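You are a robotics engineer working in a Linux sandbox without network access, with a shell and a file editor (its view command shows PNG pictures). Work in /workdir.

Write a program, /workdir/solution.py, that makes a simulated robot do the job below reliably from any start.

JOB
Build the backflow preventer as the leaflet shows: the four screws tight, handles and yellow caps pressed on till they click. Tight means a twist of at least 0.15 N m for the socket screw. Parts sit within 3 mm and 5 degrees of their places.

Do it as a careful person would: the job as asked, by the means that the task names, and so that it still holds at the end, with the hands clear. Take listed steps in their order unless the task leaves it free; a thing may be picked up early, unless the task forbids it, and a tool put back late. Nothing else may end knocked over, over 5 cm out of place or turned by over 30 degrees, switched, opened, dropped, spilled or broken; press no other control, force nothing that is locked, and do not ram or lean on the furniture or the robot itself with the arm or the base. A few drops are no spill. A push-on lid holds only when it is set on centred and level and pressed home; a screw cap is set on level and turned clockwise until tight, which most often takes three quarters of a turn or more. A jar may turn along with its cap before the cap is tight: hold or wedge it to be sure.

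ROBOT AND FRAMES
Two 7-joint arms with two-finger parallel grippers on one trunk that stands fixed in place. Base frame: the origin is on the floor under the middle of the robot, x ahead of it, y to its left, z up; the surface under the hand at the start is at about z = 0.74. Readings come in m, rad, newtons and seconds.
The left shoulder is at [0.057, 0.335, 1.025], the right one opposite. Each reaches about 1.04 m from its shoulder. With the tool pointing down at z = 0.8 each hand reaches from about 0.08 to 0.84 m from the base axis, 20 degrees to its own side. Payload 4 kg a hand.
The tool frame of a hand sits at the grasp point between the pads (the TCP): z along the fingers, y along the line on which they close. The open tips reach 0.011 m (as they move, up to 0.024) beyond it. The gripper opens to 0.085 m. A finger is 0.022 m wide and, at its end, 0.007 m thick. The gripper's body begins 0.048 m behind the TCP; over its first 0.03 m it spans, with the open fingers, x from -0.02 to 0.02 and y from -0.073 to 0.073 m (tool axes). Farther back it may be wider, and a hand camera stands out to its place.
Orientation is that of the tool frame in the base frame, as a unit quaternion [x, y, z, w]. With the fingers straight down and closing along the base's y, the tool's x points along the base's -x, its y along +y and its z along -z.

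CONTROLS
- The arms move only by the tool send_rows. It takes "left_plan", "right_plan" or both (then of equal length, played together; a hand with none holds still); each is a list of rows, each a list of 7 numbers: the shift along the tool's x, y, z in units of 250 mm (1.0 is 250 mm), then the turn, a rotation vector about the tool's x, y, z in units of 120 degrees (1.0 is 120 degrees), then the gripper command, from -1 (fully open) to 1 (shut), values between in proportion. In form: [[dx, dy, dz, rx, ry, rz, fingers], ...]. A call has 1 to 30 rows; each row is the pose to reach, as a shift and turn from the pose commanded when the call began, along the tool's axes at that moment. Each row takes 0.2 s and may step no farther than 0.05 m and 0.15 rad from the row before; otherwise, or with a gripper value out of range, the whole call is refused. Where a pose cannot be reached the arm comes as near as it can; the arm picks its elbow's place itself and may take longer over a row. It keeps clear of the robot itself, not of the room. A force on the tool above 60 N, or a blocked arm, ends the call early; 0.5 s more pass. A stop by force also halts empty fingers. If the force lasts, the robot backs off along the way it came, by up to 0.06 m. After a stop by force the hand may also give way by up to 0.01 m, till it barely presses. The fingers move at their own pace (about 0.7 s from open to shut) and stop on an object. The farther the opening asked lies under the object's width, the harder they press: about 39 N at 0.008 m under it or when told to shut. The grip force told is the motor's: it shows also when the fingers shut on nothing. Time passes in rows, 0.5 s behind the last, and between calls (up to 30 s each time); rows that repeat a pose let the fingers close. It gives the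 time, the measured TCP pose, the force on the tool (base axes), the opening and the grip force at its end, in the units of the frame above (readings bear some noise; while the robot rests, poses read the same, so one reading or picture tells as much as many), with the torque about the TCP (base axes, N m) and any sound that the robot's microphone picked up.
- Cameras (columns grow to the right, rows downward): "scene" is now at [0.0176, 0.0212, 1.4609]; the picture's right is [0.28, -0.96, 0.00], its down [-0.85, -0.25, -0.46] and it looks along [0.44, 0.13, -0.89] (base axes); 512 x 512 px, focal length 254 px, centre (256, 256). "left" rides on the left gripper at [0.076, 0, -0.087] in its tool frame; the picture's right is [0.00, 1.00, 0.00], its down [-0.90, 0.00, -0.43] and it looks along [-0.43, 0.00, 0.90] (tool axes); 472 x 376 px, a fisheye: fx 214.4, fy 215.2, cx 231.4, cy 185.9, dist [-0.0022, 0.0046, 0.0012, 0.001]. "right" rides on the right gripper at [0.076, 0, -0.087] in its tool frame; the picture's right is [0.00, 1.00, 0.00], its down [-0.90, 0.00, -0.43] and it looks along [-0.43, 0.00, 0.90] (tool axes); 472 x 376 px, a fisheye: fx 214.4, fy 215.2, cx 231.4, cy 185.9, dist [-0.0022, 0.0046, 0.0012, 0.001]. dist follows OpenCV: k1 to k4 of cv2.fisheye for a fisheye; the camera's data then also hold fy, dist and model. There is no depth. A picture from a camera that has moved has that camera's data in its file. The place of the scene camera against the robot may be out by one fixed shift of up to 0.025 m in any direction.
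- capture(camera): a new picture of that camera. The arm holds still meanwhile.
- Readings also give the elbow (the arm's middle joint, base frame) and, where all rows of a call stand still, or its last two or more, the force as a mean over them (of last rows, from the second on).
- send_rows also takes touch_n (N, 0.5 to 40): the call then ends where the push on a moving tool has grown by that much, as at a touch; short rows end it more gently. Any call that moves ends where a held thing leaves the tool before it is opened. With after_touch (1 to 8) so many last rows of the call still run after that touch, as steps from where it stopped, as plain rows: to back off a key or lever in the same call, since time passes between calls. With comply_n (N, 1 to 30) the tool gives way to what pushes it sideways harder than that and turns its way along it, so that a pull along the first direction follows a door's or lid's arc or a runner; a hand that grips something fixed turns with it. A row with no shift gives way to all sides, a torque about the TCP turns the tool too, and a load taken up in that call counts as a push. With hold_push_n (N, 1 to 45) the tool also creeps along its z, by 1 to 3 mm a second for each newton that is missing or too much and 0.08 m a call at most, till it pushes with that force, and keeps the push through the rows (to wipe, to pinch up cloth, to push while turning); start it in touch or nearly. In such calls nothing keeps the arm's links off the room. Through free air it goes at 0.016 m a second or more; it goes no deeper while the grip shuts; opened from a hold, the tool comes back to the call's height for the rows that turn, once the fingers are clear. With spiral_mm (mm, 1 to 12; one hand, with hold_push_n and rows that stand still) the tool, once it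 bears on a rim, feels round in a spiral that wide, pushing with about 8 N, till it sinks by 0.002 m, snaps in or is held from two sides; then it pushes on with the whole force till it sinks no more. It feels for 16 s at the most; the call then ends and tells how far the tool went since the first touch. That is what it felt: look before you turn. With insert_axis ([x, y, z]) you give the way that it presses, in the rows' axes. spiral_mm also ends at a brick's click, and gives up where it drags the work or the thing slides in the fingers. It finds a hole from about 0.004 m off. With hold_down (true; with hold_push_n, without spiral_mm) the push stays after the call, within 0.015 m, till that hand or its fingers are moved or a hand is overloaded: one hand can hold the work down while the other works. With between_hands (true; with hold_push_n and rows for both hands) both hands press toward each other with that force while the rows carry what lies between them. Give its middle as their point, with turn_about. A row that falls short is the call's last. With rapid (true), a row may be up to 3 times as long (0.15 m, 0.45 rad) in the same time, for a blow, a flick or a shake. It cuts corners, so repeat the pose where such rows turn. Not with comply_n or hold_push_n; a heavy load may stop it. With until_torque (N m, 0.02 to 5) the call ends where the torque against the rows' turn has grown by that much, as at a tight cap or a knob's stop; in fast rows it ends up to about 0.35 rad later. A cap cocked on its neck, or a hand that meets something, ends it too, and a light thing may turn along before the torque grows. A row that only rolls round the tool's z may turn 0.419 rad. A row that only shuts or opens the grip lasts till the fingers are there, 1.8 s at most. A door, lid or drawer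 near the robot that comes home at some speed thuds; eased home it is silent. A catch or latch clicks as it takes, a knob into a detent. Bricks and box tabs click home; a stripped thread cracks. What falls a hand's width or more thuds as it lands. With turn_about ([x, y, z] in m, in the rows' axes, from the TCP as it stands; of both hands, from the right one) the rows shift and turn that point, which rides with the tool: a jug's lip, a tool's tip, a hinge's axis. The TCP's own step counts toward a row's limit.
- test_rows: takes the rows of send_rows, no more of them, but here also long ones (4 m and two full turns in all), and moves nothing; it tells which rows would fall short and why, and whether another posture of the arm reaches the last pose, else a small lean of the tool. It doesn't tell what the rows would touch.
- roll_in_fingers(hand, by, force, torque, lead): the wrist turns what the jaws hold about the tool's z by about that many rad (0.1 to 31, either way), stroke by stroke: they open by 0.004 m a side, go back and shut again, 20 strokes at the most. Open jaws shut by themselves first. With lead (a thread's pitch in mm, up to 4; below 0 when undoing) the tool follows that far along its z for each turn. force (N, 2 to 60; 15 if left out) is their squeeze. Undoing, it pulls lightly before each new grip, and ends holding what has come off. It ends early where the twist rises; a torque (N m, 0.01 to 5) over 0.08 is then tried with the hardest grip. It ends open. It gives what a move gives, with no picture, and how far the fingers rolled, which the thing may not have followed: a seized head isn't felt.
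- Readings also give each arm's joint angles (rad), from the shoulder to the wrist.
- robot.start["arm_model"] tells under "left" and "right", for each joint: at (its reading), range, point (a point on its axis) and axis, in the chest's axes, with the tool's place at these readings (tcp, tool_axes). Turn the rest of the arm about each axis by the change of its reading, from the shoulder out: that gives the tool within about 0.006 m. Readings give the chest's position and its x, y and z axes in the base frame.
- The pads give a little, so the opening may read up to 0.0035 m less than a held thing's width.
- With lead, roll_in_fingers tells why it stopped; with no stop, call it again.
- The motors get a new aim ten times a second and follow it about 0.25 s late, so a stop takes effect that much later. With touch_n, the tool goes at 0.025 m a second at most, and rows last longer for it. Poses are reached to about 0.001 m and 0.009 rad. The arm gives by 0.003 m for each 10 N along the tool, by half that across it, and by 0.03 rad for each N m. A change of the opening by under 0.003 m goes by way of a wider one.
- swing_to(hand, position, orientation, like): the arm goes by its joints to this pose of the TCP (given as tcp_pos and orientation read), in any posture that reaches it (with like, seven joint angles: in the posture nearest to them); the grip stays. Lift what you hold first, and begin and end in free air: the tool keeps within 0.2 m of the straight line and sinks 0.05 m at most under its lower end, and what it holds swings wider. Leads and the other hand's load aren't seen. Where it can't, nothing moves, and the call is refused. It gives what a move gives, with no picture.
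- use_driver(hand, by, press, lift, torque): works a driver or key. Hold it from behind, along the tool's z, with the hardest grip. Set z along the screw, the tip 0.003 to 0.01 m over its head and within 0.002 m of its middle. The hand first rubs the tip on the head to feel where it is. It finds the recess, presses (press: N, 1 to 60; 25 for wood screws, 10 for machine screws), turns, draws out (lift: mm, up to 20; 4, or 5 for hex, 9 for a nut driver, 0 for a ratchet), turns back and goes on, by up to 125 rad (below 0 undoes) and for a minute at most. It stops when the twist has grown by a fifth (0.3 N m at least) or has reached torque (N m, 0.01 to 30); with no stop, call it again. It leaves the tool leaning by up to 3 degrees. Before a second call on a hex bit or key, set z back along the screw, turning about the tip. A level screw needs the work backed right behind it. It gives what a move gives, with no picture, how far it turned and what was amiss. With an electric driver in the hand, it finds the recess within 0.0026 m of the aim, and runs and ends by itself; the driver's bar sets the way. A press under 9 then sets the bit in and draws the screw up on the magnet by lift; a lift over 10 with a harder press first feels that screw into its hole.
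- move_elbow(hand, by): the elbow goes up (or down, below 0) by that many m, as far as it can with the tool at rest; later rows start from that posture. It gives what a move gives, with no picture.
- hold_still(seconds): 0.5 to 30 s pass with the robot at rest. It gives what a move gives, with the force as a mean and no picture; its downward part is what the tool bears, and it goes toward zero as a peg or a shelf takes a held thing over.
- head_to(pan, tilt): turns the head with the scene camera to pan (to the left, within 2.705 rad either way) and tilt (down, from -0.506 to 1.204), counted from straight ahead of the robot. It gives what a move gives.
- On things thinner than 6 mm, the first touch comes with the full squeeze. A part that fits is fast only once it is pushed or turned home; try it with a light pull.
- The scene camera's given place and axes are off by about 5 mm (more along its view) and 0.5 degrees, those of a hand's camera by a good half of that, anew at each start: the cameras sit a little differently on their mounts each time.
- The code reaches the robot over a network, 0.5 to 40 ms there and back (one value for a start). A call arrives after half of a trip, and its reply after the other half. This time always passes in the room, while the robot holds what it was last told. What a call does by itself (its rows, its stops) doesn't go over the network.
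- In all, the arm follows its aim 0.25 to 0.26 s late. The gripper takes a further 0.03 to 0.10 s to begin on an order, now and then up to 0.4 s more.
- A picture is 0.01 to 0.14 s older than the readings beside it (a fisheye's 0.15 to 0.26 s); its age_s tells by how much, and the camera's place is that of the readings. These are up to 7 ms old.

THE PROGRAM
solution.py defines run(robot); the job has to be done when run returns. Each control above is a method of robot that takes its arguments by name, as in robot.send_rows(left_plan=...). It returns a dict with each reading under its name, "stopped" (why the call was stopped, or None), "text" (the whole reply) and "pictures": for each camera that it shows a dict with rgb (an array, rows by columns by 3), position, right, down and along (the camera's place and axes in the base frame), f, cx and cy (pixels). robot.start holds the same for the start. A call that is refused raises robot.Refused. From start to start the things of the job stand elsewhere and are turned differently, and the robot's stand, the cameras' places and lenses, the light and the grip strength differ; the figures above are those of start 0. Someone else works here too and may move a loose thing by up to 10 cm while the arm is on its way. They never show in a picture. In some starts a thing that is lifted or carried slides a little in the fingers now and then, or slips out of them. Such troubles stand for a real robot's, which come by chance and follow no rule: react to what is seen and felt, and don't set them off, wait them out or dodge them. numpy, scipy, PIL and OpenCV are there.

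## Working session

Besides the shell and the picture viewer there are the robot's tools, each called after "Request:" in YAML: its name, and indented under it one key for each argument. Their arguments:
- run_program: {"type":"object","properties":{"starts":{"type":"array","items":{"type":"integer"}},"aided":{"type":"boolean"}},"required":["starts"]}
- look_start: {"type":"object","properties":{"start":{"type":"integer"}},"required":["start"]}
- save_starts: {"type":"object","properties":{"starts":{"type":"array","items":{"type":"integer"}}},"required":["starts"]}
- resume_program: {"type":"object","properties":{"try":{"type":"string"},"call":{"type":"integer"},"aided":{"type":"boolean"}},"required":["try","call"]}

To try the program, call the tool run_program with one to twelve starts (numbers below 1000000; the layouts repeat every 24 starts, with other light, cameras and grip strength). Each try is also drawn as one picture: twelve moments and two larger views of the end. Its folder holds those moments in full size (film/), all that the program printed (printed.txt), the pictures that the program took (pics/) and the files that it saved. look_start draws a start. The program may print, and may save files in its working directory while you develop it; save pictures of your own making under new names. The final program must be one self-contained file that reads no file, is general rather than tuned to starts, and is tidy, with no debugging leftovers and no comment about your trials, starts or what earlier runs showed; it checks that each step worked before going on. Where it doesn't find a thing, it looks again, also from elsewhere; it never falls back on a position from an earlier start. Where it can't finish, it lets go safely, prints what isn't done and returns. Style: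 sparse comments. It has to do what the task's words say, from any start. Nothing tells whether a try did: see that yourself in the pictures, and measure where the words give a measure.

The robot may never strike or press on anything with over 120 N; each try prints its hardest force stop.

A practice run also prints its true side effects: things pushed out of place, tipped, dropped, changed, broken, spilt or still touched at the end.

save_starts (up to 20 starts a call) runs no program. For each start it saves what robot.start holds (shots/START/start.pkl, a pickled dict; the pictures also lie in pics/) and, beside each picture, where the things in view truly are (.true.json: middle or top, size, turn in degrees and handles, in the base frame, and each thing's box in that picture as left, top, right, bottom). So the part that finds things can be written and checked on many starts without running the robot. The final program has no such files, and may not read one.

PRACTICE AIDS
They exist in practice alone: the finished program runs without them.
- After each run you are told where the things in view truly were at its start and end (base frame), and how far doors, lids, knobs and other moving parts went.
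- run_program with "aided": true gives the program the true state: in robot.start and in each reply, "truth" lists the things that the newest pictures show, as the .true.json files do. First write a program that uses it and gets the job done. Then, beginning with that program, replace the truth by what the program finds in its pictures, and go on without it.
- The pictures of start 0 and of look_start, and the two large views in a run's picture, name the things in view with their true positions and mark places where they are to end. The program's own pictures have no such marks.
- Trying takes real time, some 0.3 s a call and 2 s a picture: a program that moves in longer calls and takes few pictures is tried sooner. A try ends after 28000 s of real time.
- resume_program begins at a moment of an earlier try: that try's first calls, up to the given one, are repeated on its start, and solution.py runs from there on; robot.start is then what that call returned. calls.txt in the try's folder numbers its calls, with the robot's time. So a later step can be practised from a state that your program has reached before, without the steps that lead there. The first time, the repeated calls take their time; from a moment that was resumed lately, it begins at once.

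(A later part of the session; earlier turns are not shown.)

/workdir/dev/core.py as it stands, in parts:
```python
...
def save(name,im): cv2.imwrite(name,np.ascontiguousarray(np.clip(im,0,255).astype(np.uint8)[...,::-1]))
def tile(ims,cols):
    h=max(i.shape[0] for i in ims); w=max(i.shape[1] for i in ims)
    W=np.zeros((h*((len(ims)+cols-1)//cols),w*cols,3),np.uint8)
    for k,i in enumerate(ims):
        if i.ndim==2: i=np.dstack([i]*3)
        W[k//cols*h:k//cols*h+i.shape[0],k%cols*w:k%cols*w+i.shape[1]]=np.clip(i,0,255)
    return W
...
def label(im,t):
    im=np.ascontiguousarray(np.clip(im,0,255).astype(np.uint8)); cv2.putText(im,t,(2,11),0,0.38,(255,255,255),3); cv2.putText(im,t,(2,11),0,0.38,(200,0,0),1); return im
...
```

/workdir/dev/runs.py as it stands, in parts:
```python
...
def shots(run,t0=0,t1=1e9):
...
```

```bash
cd /workdir && cat src/g_job.py dev/debug.py
```

```text
# ---------------------------------------------------------------- the job

CRUISE = 150.0
PITCH = 1.25
STROKE = 1.35
SEATED = -8.5
KEY_STROKE = 1.3
SNUG, TIGHT = 0.1, 0.23
SEARCH = [(0, 0, 0)] * 2 + [(radius * math.cos(a), radius * math.sin(a), 0)
                            for radius, count in ((0.8, 5), (1.5, 8), (2.3, 11)) for a in 2 * PI * np.arange(count) / count]


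class Missing(Failed):
    """A part is not where it was seen."""


@dataclass
class Load:
    part: Part
    held: np.ndarray    # its pose in the hand
    width: float


class Job:
    def __init__(self, robot):
        self.robot = robot
        self.arms = [Arm(robot, "left"), Arm(robot, "right")]
        self.arm = self.carried = None
        self.body = self.leaflet = None
        self.loose, self.fitted = [], []
        self.clutter = np.zeros((0, 3))

    # -- moving about

    @property
    def table(self):
        return self.body @ at(z=-FLANGE_HEIGHT)

    def rise(self, below=25.0):
        """Lifts the hand till what reaches this far under the TCP is above everything on the bench."""
        height = self.table[2, 3] + CRUISE + below
        if self.arm.pose[2, 3] < height - 5:
            self.arm.level(height, 18)

    def use(self, arm):
        if self.arm not in (arm, None):
            self.rise()
            self.arm.glide(self.arm.rest_pose())
        self.arm = arm

    def travel(self, arm, goal, below=25.0):
        self.use(arm)
        self.rise(below)
        high = shifted(goal, max(self.table[2, 3] + CRUISE + below - goal[2, 3], 0) * UP)
        arm.follow(arm.across(arm.pulled_in(high)), settle=0)
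        arm.raise_elbow()
        arm.follow([arm.pulled_in(pose) for pose in between(high, goal, 12)])

    # -- looking

    def view_from(self, arm, pose):
        self.use(arm)
        arm.glide(self.body @ pose)
        return arm.look()

    def sweep(self, arm, offset=0):
        """Pictures of the whole bench: its front, the body and what lies behind it."""
        rows = [y + offset for y in (170, -20, -220)][::arm.sign]
        spots = ([(-210, y, 190, -0.15) for y in rows] + [(-70, y, 190, -0.2) for y in rows[::-1]]
                 + [(-30, side * 110 * arm.sign - 20 + offset, 200, -0.55) for side in (1, -1)])
        arm.aim_fingers(OPEN)
        return [self.view_from(arm, tool(spot[:3], PI, spot[3]) @ frame(-CAMERA)) for spot in spots]

    def circle(self, arm):
        """Pictures of the flange from all sides."""
        ahead = arm.azimuth(self.body[:3, 3]) - heading(self.body)
        spots = ((180, -0.3, -30, -90, 75), (250, 0, -10, -20, 55), (180, -0.1, -35, 0, 55), (110, 0, -10, 10, 55),
                 (50, 0, -10, -10, 60), (140, -0.2, -25, 90, 75), (180, -0.2, -150, 100, 150))
        return [self.view_from(arm, tool((x, y * arm.sign, z), ahead + math.radians(yaw) * arm.sign, tilt))
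                for yaw, tilt, x, y, z in spots]

    def spot_body(self):
        for head in (None, (0.0, 0.9), (0.5, 0.9), (-0.5, 0.9)):
            if head:
                self.robot.head_to(pan=head[0], tilt=head[1])
            score, self.body = find_body(View(self.robot.capture(camera="scene")["pictures"]["scene"]))
            log('body', '%.2f' % score, self.body[:3, 3])  #D
            if score > 0.15:
                return
        raise Failed("the body was not found")

    def survey(self):
        for arm in self.arms:
            arm.move(shifted(arm.pose, (-60, 0, 40)))
            arm.unfold()
        self.spot_body()
        first, second = sorted(self.arms, key=lambda arm: np.linalg.norm(arm.shoulder - self.body[:3, 3]))
        for offset in (0, 40, -40):
            views = self.sweep(first, offset)
            score, body = find_flange(views[3:], self.body)
            log('flange', '%.2f' % score, body[:3, 3])  #D
            if score > 0.15:
                break
        else:
            raise Failed("the body's flange was not found")
        self.body = body
        close = self.circle(first)
        self.body = calibrate(views[3:] + close, self.body, first.mount, [10, 10, 5, 0.05])
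        others = self.circle(second)
        calibrate(others, self.body, second.mount, [0.5, 0.5, 0.5, 0.005])
        log('calibrated', self.body[:3, 3], '%.2f' % np.degrees(heading(self.body)), first.mount * [1, 1, 1, 1e3, 1e3, 1e3], second.mount * [1, 1, 1, 1e3, 1e3, 1e3])  #D
        if abs(self.table[2, 3] - TABLE) < 3:
            self.body[2, 3] = TABLE + FLANGE_HEIGHT
        foot = find_leaflet(views[3:], self.body)[1]
        self.leaflet = plane(foot @ spin(y=LEAFLET_LEAN - PI / 2) @ at(165, 0), 165, 300, 7).reshape(-1, 3)
        self.take_stock(views + close + others[-1:])

    def built(self):
        return [(BODY, self.body)] + [(part.kind.shape, part.pose) for part in self.fitted]

    def open_places(self, kind):
        places = [self.body @ at(x, y, kind.home) for x, y in kind.places]
        return [place for place in places
                if not any(part.kind is kind and distance(part.pose, place) < 12 for part in self.fitted)]

    def take_stock(self, views):
        area = self.table @ at(-90, -70)
        for view, (shape, pose) in product(views, self.built()):
            view.block(shape, pose)
        self.loose = find_parts(views, area, {BLOCK: 1} | {kind: len(self.open_places(kind)) for kind in KINDS.values()})
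        for view, part in product(views, self.loose):
            view.block(part.kind.shape, part.pose)
        self.clutter = find_clutter(views, area)

    def surroundings(self, centre, without=None):
        known = [apply(self.body, BODY_POINTS), self.leaflet]
        known += [part.points for part in self.loose + self.fitted if part is not without]
        return Surroundings(np.vstack(known), self.clutter, centre[:3, 3])

    # -- choosing

    def grasps(self, part, *choices, without=None):
        return grasps(self.arms, part, self.built(), self.surroundings(part.pose, without or part), *choices)

    def releases(self, kind, grips):
        return [releases(self.arms, kind, place, self.surroundings(place), grips) for place in self.open_places(kind)]

    def plan(self, kind):
        """The next part of this kind, where it goes (None: out of its corner) and how."""
        parts, places = [part for part in self.loose if part.kind is kind], self.open_places(kind)
        if not parts:
            raise Missing(f"no {kind.name} was found")
        puts = self.releases(kind, kind.plain_grips)
        picks = [self.grasps(part, kind.plain_grips) for part in parts]
        options = [[combine(pick, put, self.arm) for put in puts] for pick in picks]
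        costs = np.minimum([[option.cost for option in row] for row in options], 30)
        i, j = min(zip(*linear_sum_assignment(costs)), key=lambda pair: costs[pair])
        part = parts[i]
        if costs[i, j] < 10:
            return part, places[j], options[i][j]
        grips, picks, puts = self.all_ways(part)
        choices = [(place, combine(picks, put, self.arm)) for place, put in zip(places, puts)]
        if not kind.rest and cheapest(option for _, option in choices).cost > 12:
            choices += self.relays(part, grips, picks, puts)
            if cheapest(picks.values()).cost > 10 and kind.points[:, 2].max() < 25:
                drag = best_drag(self.arms, part, self.surroundings(part.pose, part))
                choices.append((None, replace(drag, cost=drag.cost + 18)))
        place, option = min(choices, key=lambda choice: choice[1].cost)
        if option.cost == math.inf:
            raise Failed(f"no hand can take a {kind.name} to its place")
        return part, place, option

    def all_ways(self, part):
        """The grips worth a thought on an awkward part, with their picks and releases."""
        picks = self.grasps(part, part.kind.grips, (14, 7))
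        ranked = sorted(picks, key=lambda key: picks[key].cost + key[1].cost)
        good = [grip for arm, grip in ranked[:16] if picks[arm, grip].cost < math.inf]
        grips = [grip for grip in part.kind.grips if grip.plain or grip in good]
        return grips, picks, self.releases(part.kind, grips)

    def relays(self, part, grips, picks, puts):
        """Free spots on the bench where a hand can leave the part for a better grip."""
        kind, around = part.kind, self.surroundings(self.table @ at(-160, 0), part)
        spots = [self.table @ at(x, y) for x, y in product(range(-260, -80, 25), range(-125, 126, 25))]
        spots.sort(key=lambda spot: abs(spot[1, 3]) + abs(spot[0, 3] - 450))
        free = (spot for spot in spots if min(around.clearances(Shape([disc(30, 0, 80)]), spot, 10)) > 3)
        choices = []
        for spot, yaw in product(islice(free, 0, 6, 2), [0] if kind.round else np.arange(6) * PI / 6):
            there = self.grasps(Part(kind, spot @ at(yaw=yaw)), grips, without=part)
            first = combine(picks, there, self.arm, 0.3)
            second = cheapest(combine(there, put, first.arm) for put in puts)
            choices.append((spot @ at(yaw=yaw), replace(first, cost=first.cost + second.cost + 3)))
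        return choices

    def early_moves(self):
        """Moves to free spots for the parts that the cover would shut in."""
        cover = Part(KINDS["cover"], self.open_places(KINDS["cover"])[0])
        for part in list(self.loose):
            if part.kind.name in ("screw", "handle", "cap") and distance(part.pose, self.table) < 130:
                self.fitted.append(cover)
                later = cheapest(self.grasps(part, part.kind.plain_grips).values()).cost
                if later > 10:
                    later = cheapest(self.grasps(part, part.kind.grips, (14, 7)).values()).cost
                self.fitted.remove(cover)
                if later > 10:
                    grips, picks, puts = self.all_ways(part)
                    if cheapest(picks.values()).cost < (later - 4 if later < 20 else 25):
                        yield part, *min(self.relays(part, grips, picks, puts), key=lambda choice: choice[1].cost)

    # -- one part

    def look_closely(self, arm, part):
        """Finds the part anew in a picture from close by."""
        kind, view = part.kind, arm.look()
        if hidden(part, view.eye, self.built()) > 0.5:
            log('   close look: hidden')  #D
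            return np.eye(4)
        score, pose = refine([view], kind, part.pose, (6, 4, 3, 2, 1.5), self.built())
        log('   close look', '%.2f' % score, (pose - part.pose)[:2, 3], '%.1f' % np.degrees(heading(pose) - heading(part.pose)))  #D
        if score < 0.25 or distance(pose, part.pose) > 4:
            raise Missing(f"the {kind.name} is not where it was")
        moved, part.pose = pose @ inverse(part.pose), pose
        return moved

    def reach_in(self, arm, pose):
        """Advances the fingers gently; what stops them is kept in mind."""
        arm.move(pose, 5, touch_n=5, settle=0)
        if arm.stopped:
            tips = [(0, side * (arm.gap / 2 + 4), fingertip(arm.gap)) for side in (-1, 1)]
            self.clutter = np.vstack([self.clutter, apply(arm.pose, tips)])
            arm.move(arm.pose @ at(z=-30), 8)
            raise Failed("something is in the fingers' way")

    def pick(self, part, option):
        """Grips and lifts the part and returns its pose in the hand."""
        kind, arm = part.kind, option.arm
        self.use(arm)
        arm.aim_fingers(option.width + option.margin)
        self.travel(arm, option.grasp @ at(z=-LOOK_BACK))
        grasp = self.look_closely(arm, part) @ option.grasp
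        self.reach_in(arm, grasp)
        arm.align(grasp, (0, 0, 20), 0.8)
        arm.fingers(0)
        if not -4.5 < arm.gap - option.width < 2:
            arm.fingers(option.width + option.margin)
            arm.move(grasp @ at(z=-LOOK_BACK), 8)
            raise Missing(f"the fingers missed the {kind.name}")
        held = inverse(arm.pose) @ part.pose
        held[1, 3] = 0
        self.loose.remove(part)
        self.carried = Load(part, held, option.width)
        if kind.rest:
            self.clutter = np.vstack([self.clutter, part.points])
        self.in_hand()  #D
        lifted = shifted(arm.pose, 3 * UP)
        arm.follow([lifted] + between(lifted, grasp @ inverse(option.grasp) @ option.leave, 8), 0)

    def in_hand(self):
        """The part's pose in the hand, as a new picture shows it."""
        arm, load = self.arm, self.carried
        kind, held = load.part.kind, load.held
        view, pads = arm.look(), at(z=fingertip(load.width) - 5)

        def slid(x, z, turn):
            return at(x, 0, z) @ pads @ spin(y=turn) @ inverse(pads) @ held

        if kind is KEY:
            numbers = fit([view], KEY_BAR, lambda n: arm.pose @ slid(*n) @ BAR_ON_KEY, [2, 3, 0.1], (4, 3, 2, 1.5))
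            return log('   in hand key', numbers[:2], '%.1f deg' % np.degrees(numbers[2]))  #D
        numbers = fit([view], kind.shape, lambda n: arm.pose @ slid(*n), [2, 3, 0.1], (4, 3, 2, 1.5))
        log('   in hand', kind.name, 'perp %.1f' % (numbers[:2] @ (0.82, 0.58)), numbers[:2], '%.1f deg' % np.degrees(numbers[2]), 'score %.2f %.2f' % (likeness([view], kind, arm.pose @ held)[0], likeness([view], kind, arm.pose @ slid(*numbers))[0]), 'gap %.1f' % arm.gap)  #D

    def check_hold(self):
        if self.arm.gap < self.carried.width - 5:
            raise Missing(f"the {self.carried.part.kind.name} slipped out")

    def carry(self, place, lift):
        """Takes the held part to lift above place; returns the tool's pose that has it in place."""
        release = place @ inverse(self.carried.held)
        self.travel(self.arm, shifted(release, lift * UP), release[2, 3] - place[2, 3])
        self.check_hold()
        self.in_hand()
        return release

    def release(self):
        arm = self.arm
        arm.relax()
        arm.fingers(self.carried.width + 7)
        self.carried = None
        arm.level(arm.pose[2, 3] + 45, 6, 2)

    def set_down(self, place):
        part = self.carried.part
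        self.arm.move(shifted(self.carry(place, 20), -3 * UP), 2, touch_n=4, settle=0)
        part.pose = place
        self.loose.append(part)
        self.release()

    def insert(self, place):
        """Lowers the held part home, feeling round for the way wherever it meets a rim."""
        arm, load, kind = self.arm, self.carried, self.carried.part.kind
        release = self.carry(place, kind.hover + 8)
        tips = apply(inverse(load.held), [(x, 0, fingertip(load.width)) for x in (-11, 11)])
        overhang = max(0, -tips[:, 2].min())

        def height():
            return (arm.pose @ load.held)[2, 3] - place[2, 3]

        def push(line, start, end, force):
            lifts = np.linspace(start, end, math.ceil((start - end) / 1.5) + 1)
            arm.follow([shifted(line, lift * UP) for lift in lifts], 1, touch_n=force)
            log('   push %.1f' % height(), ((arm.pose @ load.held) - place)[:2, 3], arm.force, extra(arm.reply)[:200] * kind.clicks)  #D
            self.check_hold()

        arm.move(shifted(release, (kind.entry + 2) * UP), 5, touch_n=5, settle=0)
        barrier = max(kind.entry, height() - 2.5)
        for aside in SEARCH:
            line = shifted(release, aside)
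            push(line, barrier + 1.5, barrier - 2.4, 4)
            if height() < barrier - 1.2:
                push(line, height() - 1, -5, 15 if kind.clicks else 6)
                if height() < 1 + overhang:
                    return
                barrier = height()
            elif height() > barrier + 0.7:
                barrier = height()
        raise Failed(f"the {kind.name} does not go in")

    def drag(self, part, option):
        arm = option.arm
        self.use(arm)
        arm.aim_fingers(0)
        self.travel(arm, option.grasp @ at(z=-LOOK_BACK))
        press = self.look_closely(arm, part) @ option.grasp
        self.reach_in(arm, shifted(press, 3 * UP))
        arm.move(shifted(press, -3 * UP), 1, touch_n=4, settle=0)
        shift = (option.release - option.grasp)[:3, 3]
        down = shifted(press, (arm.pose[2, 3] - press[2, 3] - 1.3) * UP)
        arm.follow([down] + between(down, shifted(down, shift), 3), 0)
        arm.level(arm.pose[2, 3] + 6)
        arm.move(arm.pose @ at(z=-LOOK_BACK), 10)
        views = [arm.look()]
        found = [refine(views, part.kind, pose, others=self.built())
                 for pose in propose(views, part.kind, shifted(part.pose, 0.7 * shift), 30, 30, 3)]
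        score, pose = max(found, key=lambda pair: pair[0], default=(0, None))
        if score < 0.25:
            raise Missing(f"the {part.kind.name} is not where it was drawn")
        log('   dragged', '%.2f' % score, shift, (pose - part.pose)[:2, 3])  #D
        part.pose = pose

    def inspect(self, views, part):
        """How well the views show the part in its place, and how far above that it is."""
        others = [(shape, pose) for shape, pose in self.built() if pose is not part.pose]
        numbers = fit(views, part.kind.shape, lambda n: part.pose @ at(*n), [0.3, 0.3, 4, 0.03], (5, 3, 2, 1.5), others)
        score = likeness(views, part.kind, part.pose @ at(*numbers), others)[0]
        log('   inspect', part.kind.name, '%.2f' % score, numbers[:3], '%.1f deg' % np.degrees(numbers[3]))  #D
        return score, numbers[2]

    def advance(self, part, place, option):
        """Takes a part to a place on the body or the bench; with no place, out of its corner."""
        kind = part.kind
        log('PLAN', kind.name, option.arm.side, 'cost %.1f' % option.cost, 'tilt %.2f' % math.acos(min(1, -option.grasp[2, 2])), 'w %.0f+%.0f' % (option.width, option.margin), (inverse(self.body) @ part.pose)[:3, 3], '->', place if place is None else (inverse(self.body) @ place)[:3, 3])  #D
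        if place is None:
            return self.drag(part, option)
        self.pick(part, option)
        turn = heading(option.release @ self.carried.held) - heading(place)
        place = place @ at(yaw=turn if kind.round else PI * round(turn / PI))
        if place[2, 3] < self.table[2, 3] + 1:
            return self.set_down(place)
        self.insert(place)
        self.release()
        part.pose = place
        self.inspect([self.arm.look()], part)
        self.fitted.append(part)

    def let_go(self):
        """Puts back what the hand still holds."""
        if self.carried and self.arm.gap > self.carried.width - 5:
            self.set_down(self.carried.part.pose)
        self.carried = None
        self.rise()

    def fit_all(self, kind):
        troubles = 0
        for _ in range(5 * len(kind.places) + 4):
            if not self.open_places(kind):
                return
            try:
                self.advance(*self.plan(kind))
            except Failed as trouble:
                log('TROUBLE', trouble)  #D
                troubles += 1
                if troubles > 3:
                    raise
                self.let_go()
                if isinstance(trouble, Missing):
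                    self.take_stock(self.sweep(self.arm, (0, 40, -40)[troubles % 3]))
        raise Failed(f"a {kind.name} could not be fitted")

    # -- screws

    def driving_pose(self, screw):
        """The arm that stands straightest over the screw, and its pose at the start of a stroke beside the dome."""
        head = apply(screw.pose, (0, 0, 29))
        dome = min((apply(self.body, (*bore, 0)) - head for bore in BORES), key=np.linalg.norm)
        for tilt in np.arange(0, 0.4, 0.02):
            poses = {}
            for arm in self.arms:
                ahead = arm.azimuth(head) + PI
                roll = wrapped(2 * (ahead - math.atan2(dome[1], dome[0]))) / 2
                poses[arm] = tool(head, ahead, -tilt) @ at(z=-20.5, yaw=roll - STROKE / 2)
            able = [arm for arm in self.arms if arm.spare_reach(shifted(poses[arm], 20 * UP)) > 0]
            if able:
                arm = self.arm if self.arm in able else max(able, key=lambda a: a.spare_reach(poses[a]))
                return arm, poses[arm]
        raise Failed("a screw is out of reach")

    def take_head(self, screw):
        arm, start = self.driving_pose(screw)
        log('HEAD', arm.side, 'tilt %.2f' % math.acos(min(1, -start[2, 2])), start[:3, 3])  #D
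        self.use(arm)
        arm.aim_fingers(19)
        self.travel(arm, shifted(start, 20 * UP))
        self.reach_in(arm, start)
        return arm, start

    def twist(self, arm, start, torque):
        """One stroke of the fingers; tells whether the screw resisted with this torque."""
        arm.align(start, (0, 0, 20), 0.8)
        arm.fingers(0)
        if arm.gap < 9:
            raise Failed("the fingers missed a screw's head")
        arm.roll(STROKE, until_torque=torque)
        resisted = bool(arm.stopped)
        arm.fingers(19)
        arm.move(start, settle=0)
        log('   twist', torque, resisted)  #D
        return resisted

    def run_down(self, screw):
        arm, start = self.take_head(screw)
        lead = PITCH * STROKE / (2 * PI)
        while screw.pose[2, 3] > self.body[2, 3] + SEATED + lead:
            arm.align(start, (0, 0, 20), 0.8)
            arm.ratchet(3, STROKE, lead)
            screw.pose, start = shifted(screw.pose, -3 * lead * UP), shifted(start, -3 * lead * UP)
        if not any(self.twist(arm, start, SNUG) for _ in range(15)):
            raise Failed("a screw does not come down")
        screw.pose[2, 3] = self.body[2, 3] + SEATED
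        log('   snug', self.true_screw(arm, screw))  #D

    def tighten_by_hand(self, screw):
        arm, start = self.take_head(screw)
        tight = any(self.twist(arm, start, TIGHT) for _ in range(3))
        log('   by hand', tight, self.true_screw(arm, screw))  #D
        return tight

    def key_hold(self, key, screws):
        """The arm and the tool's pose on the key that reach it and all these screws."""
        options = []
        for arm, tilt in product(self.arms, (0, 0.15, 0.3, 0.45, 0.6)):
            hold = tool((0, 0, 108), 0, -tilt) @ at(z=-6)
            facing = at(yaw=PI * (math.cos(heading(key) - arm.azimuth(key[:3, 3])) > 0))
            poses = [key @ facing @ at(z=lift) @ hold for lift in (0, 50)]
            poses += [self.key_on(arm, screw) @ at(z=lift, yaw=side * KEY_STROKE / 2) @ hold
                      for screw in screws for side in (-1, 0, 1) for lift in (0, 18)]
            options.append(Option(posture_cost(arm, poses) + 4 * tilt, arm, facing @ hold, 16, 18))
        option = cheapest(options)
        if option.cost == math.inf:
            raise Failed("no hand can take the key to the screws")
        return option

    @staticmethod
    def key_on(arm, screw):
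        top = apply(screw.pose, (0, 0, 33))
        return at(*top, arm.azimuth(top) + PI)

    def take_key(self, screws):
        block = next((part for part in self.loose if part.kind is BLOCK), None)
        if block is None:
            raise Missing("the key was not found")
        option = self.key_hold(block.pose @ at(z=10), screws)
        arm, hold = option.arm, option.grasp
        log('KEY', arm.side, 'cost %.1f' % option.cost, 'tilt %.2f' % math.acos(min(1, -hold[2, 2])))  #D
        self.use(arm)
        arm.aim_fingers(option.width + option.margin)
        self.travel(arm, block.pose @ at(z=10) @ hold @ at(z=-LOOK_BACK))
        self.look_closely(arm, block)
        key = block.pose @ at(z=10)
        x, y, yaw = fit([arm.look()], KEY_BAR, lambda n: key @ at(n[0], n[1], 0, n[2]) @ BAR_ON_KEY, [3, 3, 0.05],
                        (5, 4, 3, 2, 1.5))
        log('   bar', np.array([x, y, np.degrees(yaw)]), key[:3, 3])  #D
        key = key @ at(x, y, 0, yaw)
        self.reach_in(arm, key @ hold)
        arm.align(key @ hold, tolerance=0.4)
        arm.fingers(0)
        if abs(arm.gap - option.width) > 3:
            arm.fingers(option.width + option.margin)
            raise Missing("the fingers missed the key")
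        key = key @ at(yaw=heading(hold))
        held = inverse(arm.pose) @ key
        held[1, 3] -= (held @ BAR_ON_KEY)[1, 3]
        self.carried = Load(Part(KEY, key), held, option.width)
        self.in_hand()  #D
        arm.move(shifted(arm.pose, 48 * UP), 4)
        return block

    def tighten_with_key(self, screw):
        """Sets the key on the head and turns it under a light push, till it has dropped in and the screw resists."""
        arm, load = self.arm, self.carried
        start = self.key_on(arm, screw) @ at(yaw=KEY_STROKE / 2)
        self.carry(start, 16)

        def hand(aside, lift, turn=0.0):
            return shifted(start, aside + lift * UP) @ at(yaw=-turn) @ inverse(load.held)

        def tip():
            return (arm.pose @ load.held - start)[:3, 3]

        places, aside = iter(np.array(SEARCH, float)), np.zeros(3)
        for _ in range(len(SEARCH) + 6):
            arm.move(hand(aside, 6), 10, settle=0)
            arm.follow([hand(aside, lift) for lift in np.arange(4.5, -7, -1.5)], 1, touch_n=4)
            self.check_hold()
            met = tip()
            arm.follow([hand(aside, met[2] - 2.5, turn) for turn in np.linspace(0, KEY_STROKE, 15)], 1,
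                       until_torque=TIGHT + 0.04)
            tight, end = bool(arm.stopped), tip()
            log('   key', met, end, arm.force, tight, '%.2f' % wrapped(heading(start) - heading(arm.pose)), arm.reply[arm.side + '_ft_torque'][2])  #D
            eased = arm.pose @ load.held @ at(yaw=0.09) @ inverse(load.held)
            arm.follow([eased, eased, shifted(eased, 4 * UP), shifted(eased, (8 - end[2]) * UP)], 0)
            if tight:
                return log('   key tight', self.true_screw(arm, screw))  #D
            if end[2] > max(met[2] - 1.5, -2.5):
                aside = next(places, aside)
        raise Failed("a screw did not come tight")

    def tighten(self):
        screws = [min((part for part in self.fitted if part.kind is KINDS["screw"]),
                      key=lambda part: distance(part.pose, self.body @ at(*hole))) for hole in SCREW_HOLES]
        screws = list(dict.fromkeys(screws))  #D
        for screw in screws:
            self.run_down(screw)
        slack = [screw for screw in screws if not self.tighten_by_hand(screw)]
        if slack:
            block = self.take_key(slack)
            try:
                for screw in slack:
                    self.tighten_with_key(screw)
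            finally:
                self.insert(self.carried.part.pose)
                self.release()
        if not slack: self.tighten_by_hand(screws[0])  #D

    def build(self):
        self.survey()
        for move in self.early_moves():
            self.advance(*move)
        for kind in KINDS.values():
            try:  #D
                self.fit_all(kind)
                if kind.name == "screw":
                    self.tighten()
            except Failed as trouble:  #D
                print('GAVE UP', trouble); log('GAVE UP', trouble); self.let_go()  #D
        self.use(None)


def run(robot):
    job = Job(robot)
    try:
        job.build()
    except Failed as trouble:
        print("Not done:", trouble)


import pickle, time, traceback, builtins
np.set_printoptions(precision=2, suppress=True, linewidth=170)
_LOGF = open('log.txt', 'w')
_CLOCK = [0.0, 0]
def log(*a):
    builtins.print('%6.1f #%d' % tuple(_CLOCK), *a, file=_LOGF, flush=True)
def extra(rep):
    return ' | '.join(l for l in rep['text'].split('\n') if l and not l.startswith(('time','left_','right_','chest','head','left joints','right joints')))
class Spy:
    def __init__(s, robot):
        s.r = robot; s.start = robot.start; s.Refused = robot.Refused; s.f = open('calls.pkl', 'wb')
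        pickle.dump(('start', {}, robot.start), s.f)
    def __getattr__(s, name):
        def call(**kw):
            try: rep = getattr(s.r, name)(**kw)
            except s.Refused as e:
                log('REFUSED', name, e); pickle.dump((name, kw, str(e)), s.f); s.f.flush(); raise
            _CLOCK[0] = rep.get('time', _CLOCK[0]); _CLOCK[1] += 1
            pickle.dump((name, kw, rep), s.f); s.f.flush()
            if name != 'capture':
                side = kw.get('hand') or ('left' if 'left_plan' in kw else 'right')
                if side + '_tcp_pos' in rep:
                    opts = {k: v for k, v in kw.items() if 'plan' not in k and k not in ('hand', 'position', 'orientation', 'like')}
                    log('    .', name, side[0], len(kw.get(side + '_plan', ())), opts or '', np.array(rep[side + '_tcp_pos']) * 1000, 'gap %.1f' % (rep[side + '_finger_gap'] * 1000),
                        'grip', rep[side + '_grip_force'], 'F', rep[side + '_ft_force'], 'T', rep[side + '_ft_torque'], 'q', np.array(rep[side + '_joint angles']), extra(rep)[:600])
            else: log('    . capture', kw['camera'])
            return rep
        return call
_run = run
def run(robot):
    try: _run(Spy(robot))
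    except BaseException:
        log(traceback.format_exc()); raise
def _true_screw(self, arm, screw):
    rep = self.robot.capture(camera=arm.side)
    for t in rep.get('truth', ()):
        if t['name'] == 'socket screw' and np.linalg.norm(np.array(t['centre'][:2]) * 1000 - screw.pose[:2, 3]) < 8:
            return t['yaw'], t['centre'][2]
Job.true_screw = _true_screw
```

```bash
cd /workdir && for f in dev/runs.py dev/core.py dev/t22.py dev/t23.py dev/t26.py dev/u7.py dev/ed.py dev/lg.sh dev/sq.sh dev/build.sh; do echo "#### $f"; cat $f; done; ls; ls tries 2>/dev/null | tail -15
```

```text
#### dev/runs.py
from t31 import *
import re
def mounts(run):
    l=[x for x in open(f'/workdir/runs/{run}/log.txt') if 'calibrated' in x][0]
    g=[np.array(a.split(),float) for a in re.findall(r'\[([^\]]*)\]',l)]; yaw=float(re.search(r'\] ([-0-9.]+) \[',l).group(1))
    b=at(*g[0][:2],800,np.radians(yaw)); return b,[m/[1,1,1,1e3,1e3,1e3] for m in g[1:]]
def shots(run,t0=0,t1=1e9):
    b,ms=mounts(run); M={}; last=None; out=[]; now=0
    for n,k,r in stream(f'/workdir/runs/{run}/calls.pkl'):
        if isinstance(r,str): continue
        now=r.get('time',now)
        if 'left_tcp_pos' in r: last=r
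        if n=='capture' and k['camera']!='scene':
            sd=k['camera']
            if sd not in M: M[sd]=ms[len(M)]
            if t0<=now<=t1:
                P=frame(1000*np.array(last[sd+'_tcp_pos']),Rotation.from_quat(last[sd+'_orientation']).as_matrix())
                v=hand_view(r['pictures'][sd],P,1000*last[sd+'_finger_gap'],M[sd]); v.t=now; v.tool=P; v.side=sd; v.truth=r.get('truth',()); v.gap=1000*last[sd+'_finger_gap']; out.append(v)
    return b,out
def spot(v,p,half=35,size=200):
    return crop(v,Shape([disc(half,0,1)]),at(*p),size,1.0,dots=False)
#### dev/core.py
import glob,pickle,time,json,sys
for _f in sorted(glob.glob('/workdir/src/*.py')): exec(compile(open(_f).read(),_f,'exec'),globals())
np.set_printoptions(precision=2,suppress=True,linewidth=170)
def save(name,im): cv2.imwrite(name,np.ascontiguousarray(np.clip(im,0,255).astype(np.uint8)[...,::-1]))
def tile(ims,cols):
    h=max(i.shape[0] for i in ims); w=max(i.shape[1] for i in ims)
    W=np.zeros((h*((len(ims)+cols-1)//cols),w*cols,3),np.uint8)
    for k,i in enumerate(ims):
        if i.ndim==2: i=np.dstack([i]*3)
        W[k//cols*h:k//cols*h+i.shape[0],k%cols*w:k%cols*w+i.shape[1]]=np.clip(i,0,255)
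    return W
def crop(view,shape,pose,size=200,pad=1.35,others=(),dots=True,gamma=1.0):
    pts=view.project(apply(pose,shape.surface(5))); c=(pts.min(0)+pts.max(0))/2; h=max((pts.max(0)-pts.min(0)).max()/2*pad,8)
    u=np.linspace(-h,h,size); im=view.sample(np.dstack(np.meshgrid(u,u))+c); im=np.ascontiguousarray((255*(np.clip(im,0,255)/255)**gamma).astype(np.uint8))
    if dots:
        for p in view.project(apply(pose,view.outline(shape,pose,others)[0])): 
            q=((p-c)/h+1)/2*(size-1); cv2.circle(im,(int(round(q[0])),int(round(q[1]))),0,(255,0,255),-1)
    return im
def label(im,t):
    im=np.ascontiguousarray(np.clip(im,0,255).astype(np.uint8)); cv2.putText(im,t,(2,11),0,0.38,(255,255,255),3); cv2.putText(im,t,(2,11),0,0.38,(200,0,0),1); return im
VERB=[0]
def log(*a):
    if VERB[0]: print(*a)
#### dev/t22.py
from t23 import *
import core
NAMES['key block']=NAMES['tee hex key']=BLOCK.name
for s in map(int,sys.argv[1:]):
    sc,V,M,T,S=load(s); b,MM,lf=C[s][:3]; b=b.copy(); b[2,3]=800
    for k in M: M[k][:]=MM[k]
    J=Job(R(pickle.load(open(f'shots/{s}/start.pkl','rb')))); J.body=b
    t0=time.time(); J.take_stock([v for n,sd,v in V if (sd==V[0][1] or n=='front') and n!='hand']); t1=time.time()
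    ok=lambda p: any(NAMES.get(t['name'])==p.kind.name and np.linalg.norm(np.array(t['centre'][:2])*1000-p.pose[:2,3])<3 for t in T)
    wrong=[(p.kind.name,p.pose[:2,3]) for p in J.loose if not ok(p)]
    line=''
    for k in [*KINDS.values(),BLOCK]:
        good=[sc for sc,p in core.FOUND if p.kind is k and p in J.loose]; bad=[sc for sc,p in core.FOUND if p.kind is k and not any(p.overlaps(q) or q.overlaps(p) for q in J.loose)]
        line+=' %s %.0f/%.0f'%(k.name[:2],100*min(good,default=0),100*max(bad,default=0))
    print(s,len(J.loose),line,wrong,'%.0fs'%(t1-t0),flush=True)
#### dev/t23.py
from data import *
C=pickle.load(open('v/cal24.pkl','rb'))
NAMES={'check seat':'seat','check poppet':'poppet','cover gasket':'gasket','domed cover':'cover','socket screw':'screw','wing handle':'handle','test cap':'cap'}
import data
class R:
    def __init__(s,st): s.start=st
def truejob(s):
    if not os.path.exists(f'v/T{s}.pkl'): pickle.dump(load(s)[3],open(f'v/T{s}.pkl','wb'))
    T=pickle.load(open(f'v/T{s}.pkl','rb')); b,MM,lf=C[s][:3]; b=b.copy(); b[2,3]=800
    J=Job(R(pickle.load(open(f'shots/{s}/start.pkl','rb')))); J.body=b
    J.leaflet = plane(lf @ spin(y=LEAFLET_LEAN - PI / 2) @ at(165, 0), 165, 300, 7).reshape(-1, 3)
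    for t in T:
        if t['name'] in NAMES:
            k=KINDS[NAMES[t['name']]]; p=Part(k,at(t['centre'][0]*1000,t['centre'][1]*1000,740+k.rest,heading(b) if k.round else np.radians(t['yaw']+90)))
            if not any(distance(p.pose,q.pose)<5 for q in J.loose): J.loose.append(p)
    return J
if __name__=='__main__':
  for s in range(12):
    J=truejob(s)
    for p in J.loose:
        q=inverse(J.body)@p.pose; d=BODY.signed_distance(apply(q,p.kind.points)).min()
        if d<12:
            sur=Surroundings(np.vstack([apply(J.body,BODY_POINTS),J.leaflet]),np.zeros((0,3)),p.pose[:3,3])
            g=grasps(J.arms,p,J.body,sur)
            print(s,p.kind.name,q[:2,3].round(),'%.0f'%np.degrees(wrapped(2*heading(q))/2),'d %.1f'%d,{(a.side[0],t):round(c[0]) for (a,t),c in g.items()} if len(g)<5 else min(round(c[0]) for c in g.values()))
#### dev/t26.py
from t23 import *
for s in map(int,sys.argv[1:]):
    J=truejob(s); t1=time.time(); line='%d n%d'%(s,len(J.loose))
    for part,place,plan in J.early_moves():
        line+=' E:%s %s%.0f'%(part.kind.name,plan.arm and plan.arm.side[0],plan.cost); part.pose=place
    line+=' %.0fs'%(time.time()-t1)
    for kind in KINDS.values():
        line+=' |'+kind.name[:2]
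        for k in range(9):
            if not J.open_places(kind): break
            try: part,place,plan=J.plan(kind)
            except Failed as e: line+=' FAIL%s'%[(inverse(J.body)@p.pose)[:2,3].round() for p in J.loose if p.kind is kind]; break
            line+=' %s%.0f/%.0f'%(plan.arm.side[0],plan.cost,math.acos(min(1,-plan.grasp[2,2]))/0.15)+'w'*(kind.name=='handle' and plan.width>30); J.arm=plan.arm
            if place is None: line+='D'; part.pose=shifted(part.pose,(plan.release-plan.grasp)[:3,3])
            elif place[2,3]<741: line+='R'; part.pose=place
            else: J.loose.remove(part); part.pose=place; J.fitted.append(part)
    print(line,'%.0fs'%(time.time()-t1),flush=True)
#### dev/u7.py
from runs import *
import core
# in-hand pictures with the nominal pose in the hand, rebuilt from the logs
data=[]
for s in (12,13,15,16,17,19,21,23,24,26,33,34):
    run='026_start%d'%s; b,V=shots(run); L=open(f'runs/{run}/log.txt').read().split('\n'); cur=None
    for i,l in enumerate(L):
        m=re.search(r'PLAN (\w+) .* w (\d+)\+\d+ \[([^\]]*)\] -> (.*)',l)
        if m: cur=dict(k=m.group(1),w=float(m.group(2)),p=np.array(m.group(3).split(),float),n=0,d=np.zeros(2),a=0,place=m.group(4))
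        if 'HEAD' in l: cur=None
        m=re.search(r'found (\w+) [0-9.]+ \[([^\]]*)\] (-?\d+)',l)
        if m: V[0].__dict__.setdefault('found',[]).append((np.array(m.group(2).split(),float),float(m.group(3))))
        if cur is None: continue
        m=re.search(r'close look [0-9.]+ \[([^\]]*)\] ([-0-9.]+)',l)
        if m: cur['d']=np.array(m.group(1).split(),float); cur['a']=float(m.group(2))
        if 'in hand' in l or 'inspect' in l:
            t=float(l.split()[0]); v=min(V,key=lambda v:abs(v.t-t)); K=KINDS[cur['k']]
            if cur['n']==0:
                p=apply(b,cur['p']); f=min(V[0].found,key=lambda f:np.linalg.norm(f[0]-p))
                if np.linalg.norm(f[0]-p)>3 and not K.round: cur=None; continue
                P=at(p[0]+cur['d'][0],p[1]+cur['d'][1],p[2],np.radians(f[1]+cur['a'])); cur['held']=inverse(v.tool)@P; cur['held'][1,3]=0
            elif 'in hand' in l and cur['n']==1: data.append((s,t,cur['k'],cur['w'],cur['held'],v))
            elif 'inspect' in l: data.append((s,t,cur['k'],None,b@at(*map(float,cur['place'].strip('[] ').split())),v))
            cur['n']+=1
for d in data: d[-1].truth=None
pickle.dump([(s,t,k,w,h,dict(rgb=v.rgb.astype(np.uint8),given=v.given,focal=v.focal,centre=v.centre,fisheye=v.fisheye,mount=v.mount,tool=v.tool,gap=v.gap)) for s,t,k,w,h,v in data],open('v/inhand.pkl','wb')); print(len(data))
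#### dev/ed.py
def edit(p,*pairs):
    p='/workdir/'+p; s=open(p).read()
    for a,b in pairs:
        if isinstance(a,tuple): i=s.index(a[0]); j=s.index(a[1],i) if a[1] else len(s); s=s[:i]+b+s[j:]
        else:
            assert s.count(a)==1,(p,a,s.count(a)); s=s.replace(a,b)
    open(p,'w').write(s)
#### dev/lg.sh
grep -v -E '^ *[0-9.]+ #[0-9]+     \.|found' runs/$1/log.txt | cut -c1-${2:-150}
#### dev/sq.sh
sq () 
{ 
    sed -e 's/send_rows //; s/stops so far: [0-9]*//; s/; the commanded pose is now the measured one//; s/ q \[[^]]* \([-0-9.]*\) *\]/ q7 \1/; s/  */ /g; s/(right hand): //; s/stopped in //; s/the torque grew by the amount asked/TQ/; s/until_torque/ut/' | cut -c1-170
}
#### dev/build.sh
cd /workdir; cat src/*.py $1 dev/debug.py > solution.py; python3 -m py_compile solution.py
__pycache__
dev
pics
runs
shots
solution.py
src
start0
v
```

```bash
cd /workdir && ls runs/026_start34 runs/026_start34/pics | head -30; cat dev/t31.py | head -20; cat dev/data.py | head -40; for s in 12 13 15 16 17 19 21 23 24 26 33 34; do grep -E 'PLAN|push' runs/026_start$s/log.txt | awk '/PLAN/{if(k)printf "%s%d ",substr(k,1,2),n; k=$4; n=0} /push/{n++} END{printf "%s%d\n",substr(k,1,2),n}'; done
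```

```text
runs/026_start34:
calls.pkl
calls.txt
film
film.png
log.txt
pics
printed.txt
solution.py

runs/026_start34/pics:
000_left.json
000_left.png
000_right.json
000_right.png
000_scene.json
000_scene.png
007_scene.json
007_scene.png
010_left.json
010_left.png
012_left.json
012_left.png
016_left.json
016_left.png
018_left.json
018_left.png
020_left.json
020_left.png
023_left.json
from core import *
def stream(p):
    f=open(p,'rb')
    while True:
        try: yield pickle.load(f)
        except EOFError: return
if __name__=='__main__':
  a=cv2.imread('v/a.png')[...,::-1]
  caps=[r for n,k,r in stream('runs/025_start1/calls.pkl') if n=='capture' and k['camera']=='left']
  c7=[r for n,k,r in stream('runs/025_start7/calls.pkl') if n=='capture'][-1]
  p=caps[-6]['pictures']['left']['rgb']; q=list(c7['pictures'].values())[0]['rgb']
  save('v/b.png',np.vstack([a,tile([cv2.resize(p[130:330,130:330],(400,400),interpolation=cv2.INTER_CUBIC),cv2.resize(q[100:300,130:330],(400,400),interpolation=cv2.INTER_CUBIC)],2)]))
from core import *
import os
def load(s):
    d=sorted(glob.glob(f'/workdir/runs/018_start{s}'))[-1]; S=pickle.load(open(d+'/shots.pkl','rb'))
    T={}
    for x in S:
        for t in x[5] or []: T[(t['name'],tuple(t['centre']))]=t
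    for f in glob.glob(f'/workdir/shots/{s%24}/pics/*.true.json'):
        for t in json.load(open(f))['things']: T[(t['name'],tuple(t['centre']))]=t
    M={'left':np.zeros(6),'right':np.zeros(6)}
    V=[(x[0],x[1],hand_view(x[4],x[2],x[3],M[x[1]])) for x in S[1:]]
    return View(S[0][4]),V,M,list(T.values()),S
se6 se2 po2 po2 ga2 co2 sc2 sc2 sc2 sc2 ha2 ha2 ca2 ca2 ca27 ca27 ca2
se7 se7 po2 po0 po2 ga2 co2 sc2 sc2 sc2 sc2 ha2 ha2 ca2 ca2 ca4
se3 se3 po2 po2 ga3 co2 sc2 sc2 sc2 sc2 ha3 ha26 ha27 ha27 ha27 ca27 ca26 ca26 ca29
se2 se2 po2 po2 ga2 co3 sc2 sc0 sc2 sc2 ha2 ha2 ca3 ca2 ca2
se11 se3 po2 po2 ga2 co3 sc2 sc4 sc2 sc7 ha3 ha0 ha3 ca0 ca27 ca28 ca2 ca3
se2 se3 po2 po2 ga2 co2 sc2 sc2 sc2 sc2 ha2 ha2 ca2 ca2 ca0 ca2
se2 se2 po2 po2 ga2 co0 sc2 sc2 sc2 sc2 ha2 ha2 ca27 ca2 ca2 ca2
se2 se16 po2 po2 ga2 co2 sc2 sc2 sc2 sc2 ha0 ha0 ha2 ha0 ca2 ca2 ca2
se3 se2 po2 po2 ga2 co0 sc2 sc2 sc5 sc2 ha2 ha0 ha0 ha0 ha0 ca2 ca2 ca0 ca0
sc0 se2 se0 se3 po2 po2 ga2 co2 sc2 sc2 sc2 sc2
se2 se3 po3 po2 ga2 co2 sc2 sc2 sc2 sc2 ha2 ha0 ha3 ca2 ca2 ca0
se3 se5 po2 po2 ga2 co2 sc2 sc2 sc2 sc0 sc0 ha2 ha0 ha2 ca3 ca2 ca2
```

```bash
cd /workdir && cat > dev/u8.py <<'E'
from runs import *
ims=[]
for s in (12,16,34,33,21,26):
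    b,V=shots('026_start%d'%s,0,60)
    ims+=[label(V[k].rgb,'%d/%d'%(s,k)) for k in (3,5)]
save('v/a.png',tile(ims,4))
E
export OMP_NUM_THREADS=1 OPENBLAS_NUM_THREADS=1; timeout 550 python3 dev/u8.py
```

```text
(no output)
```

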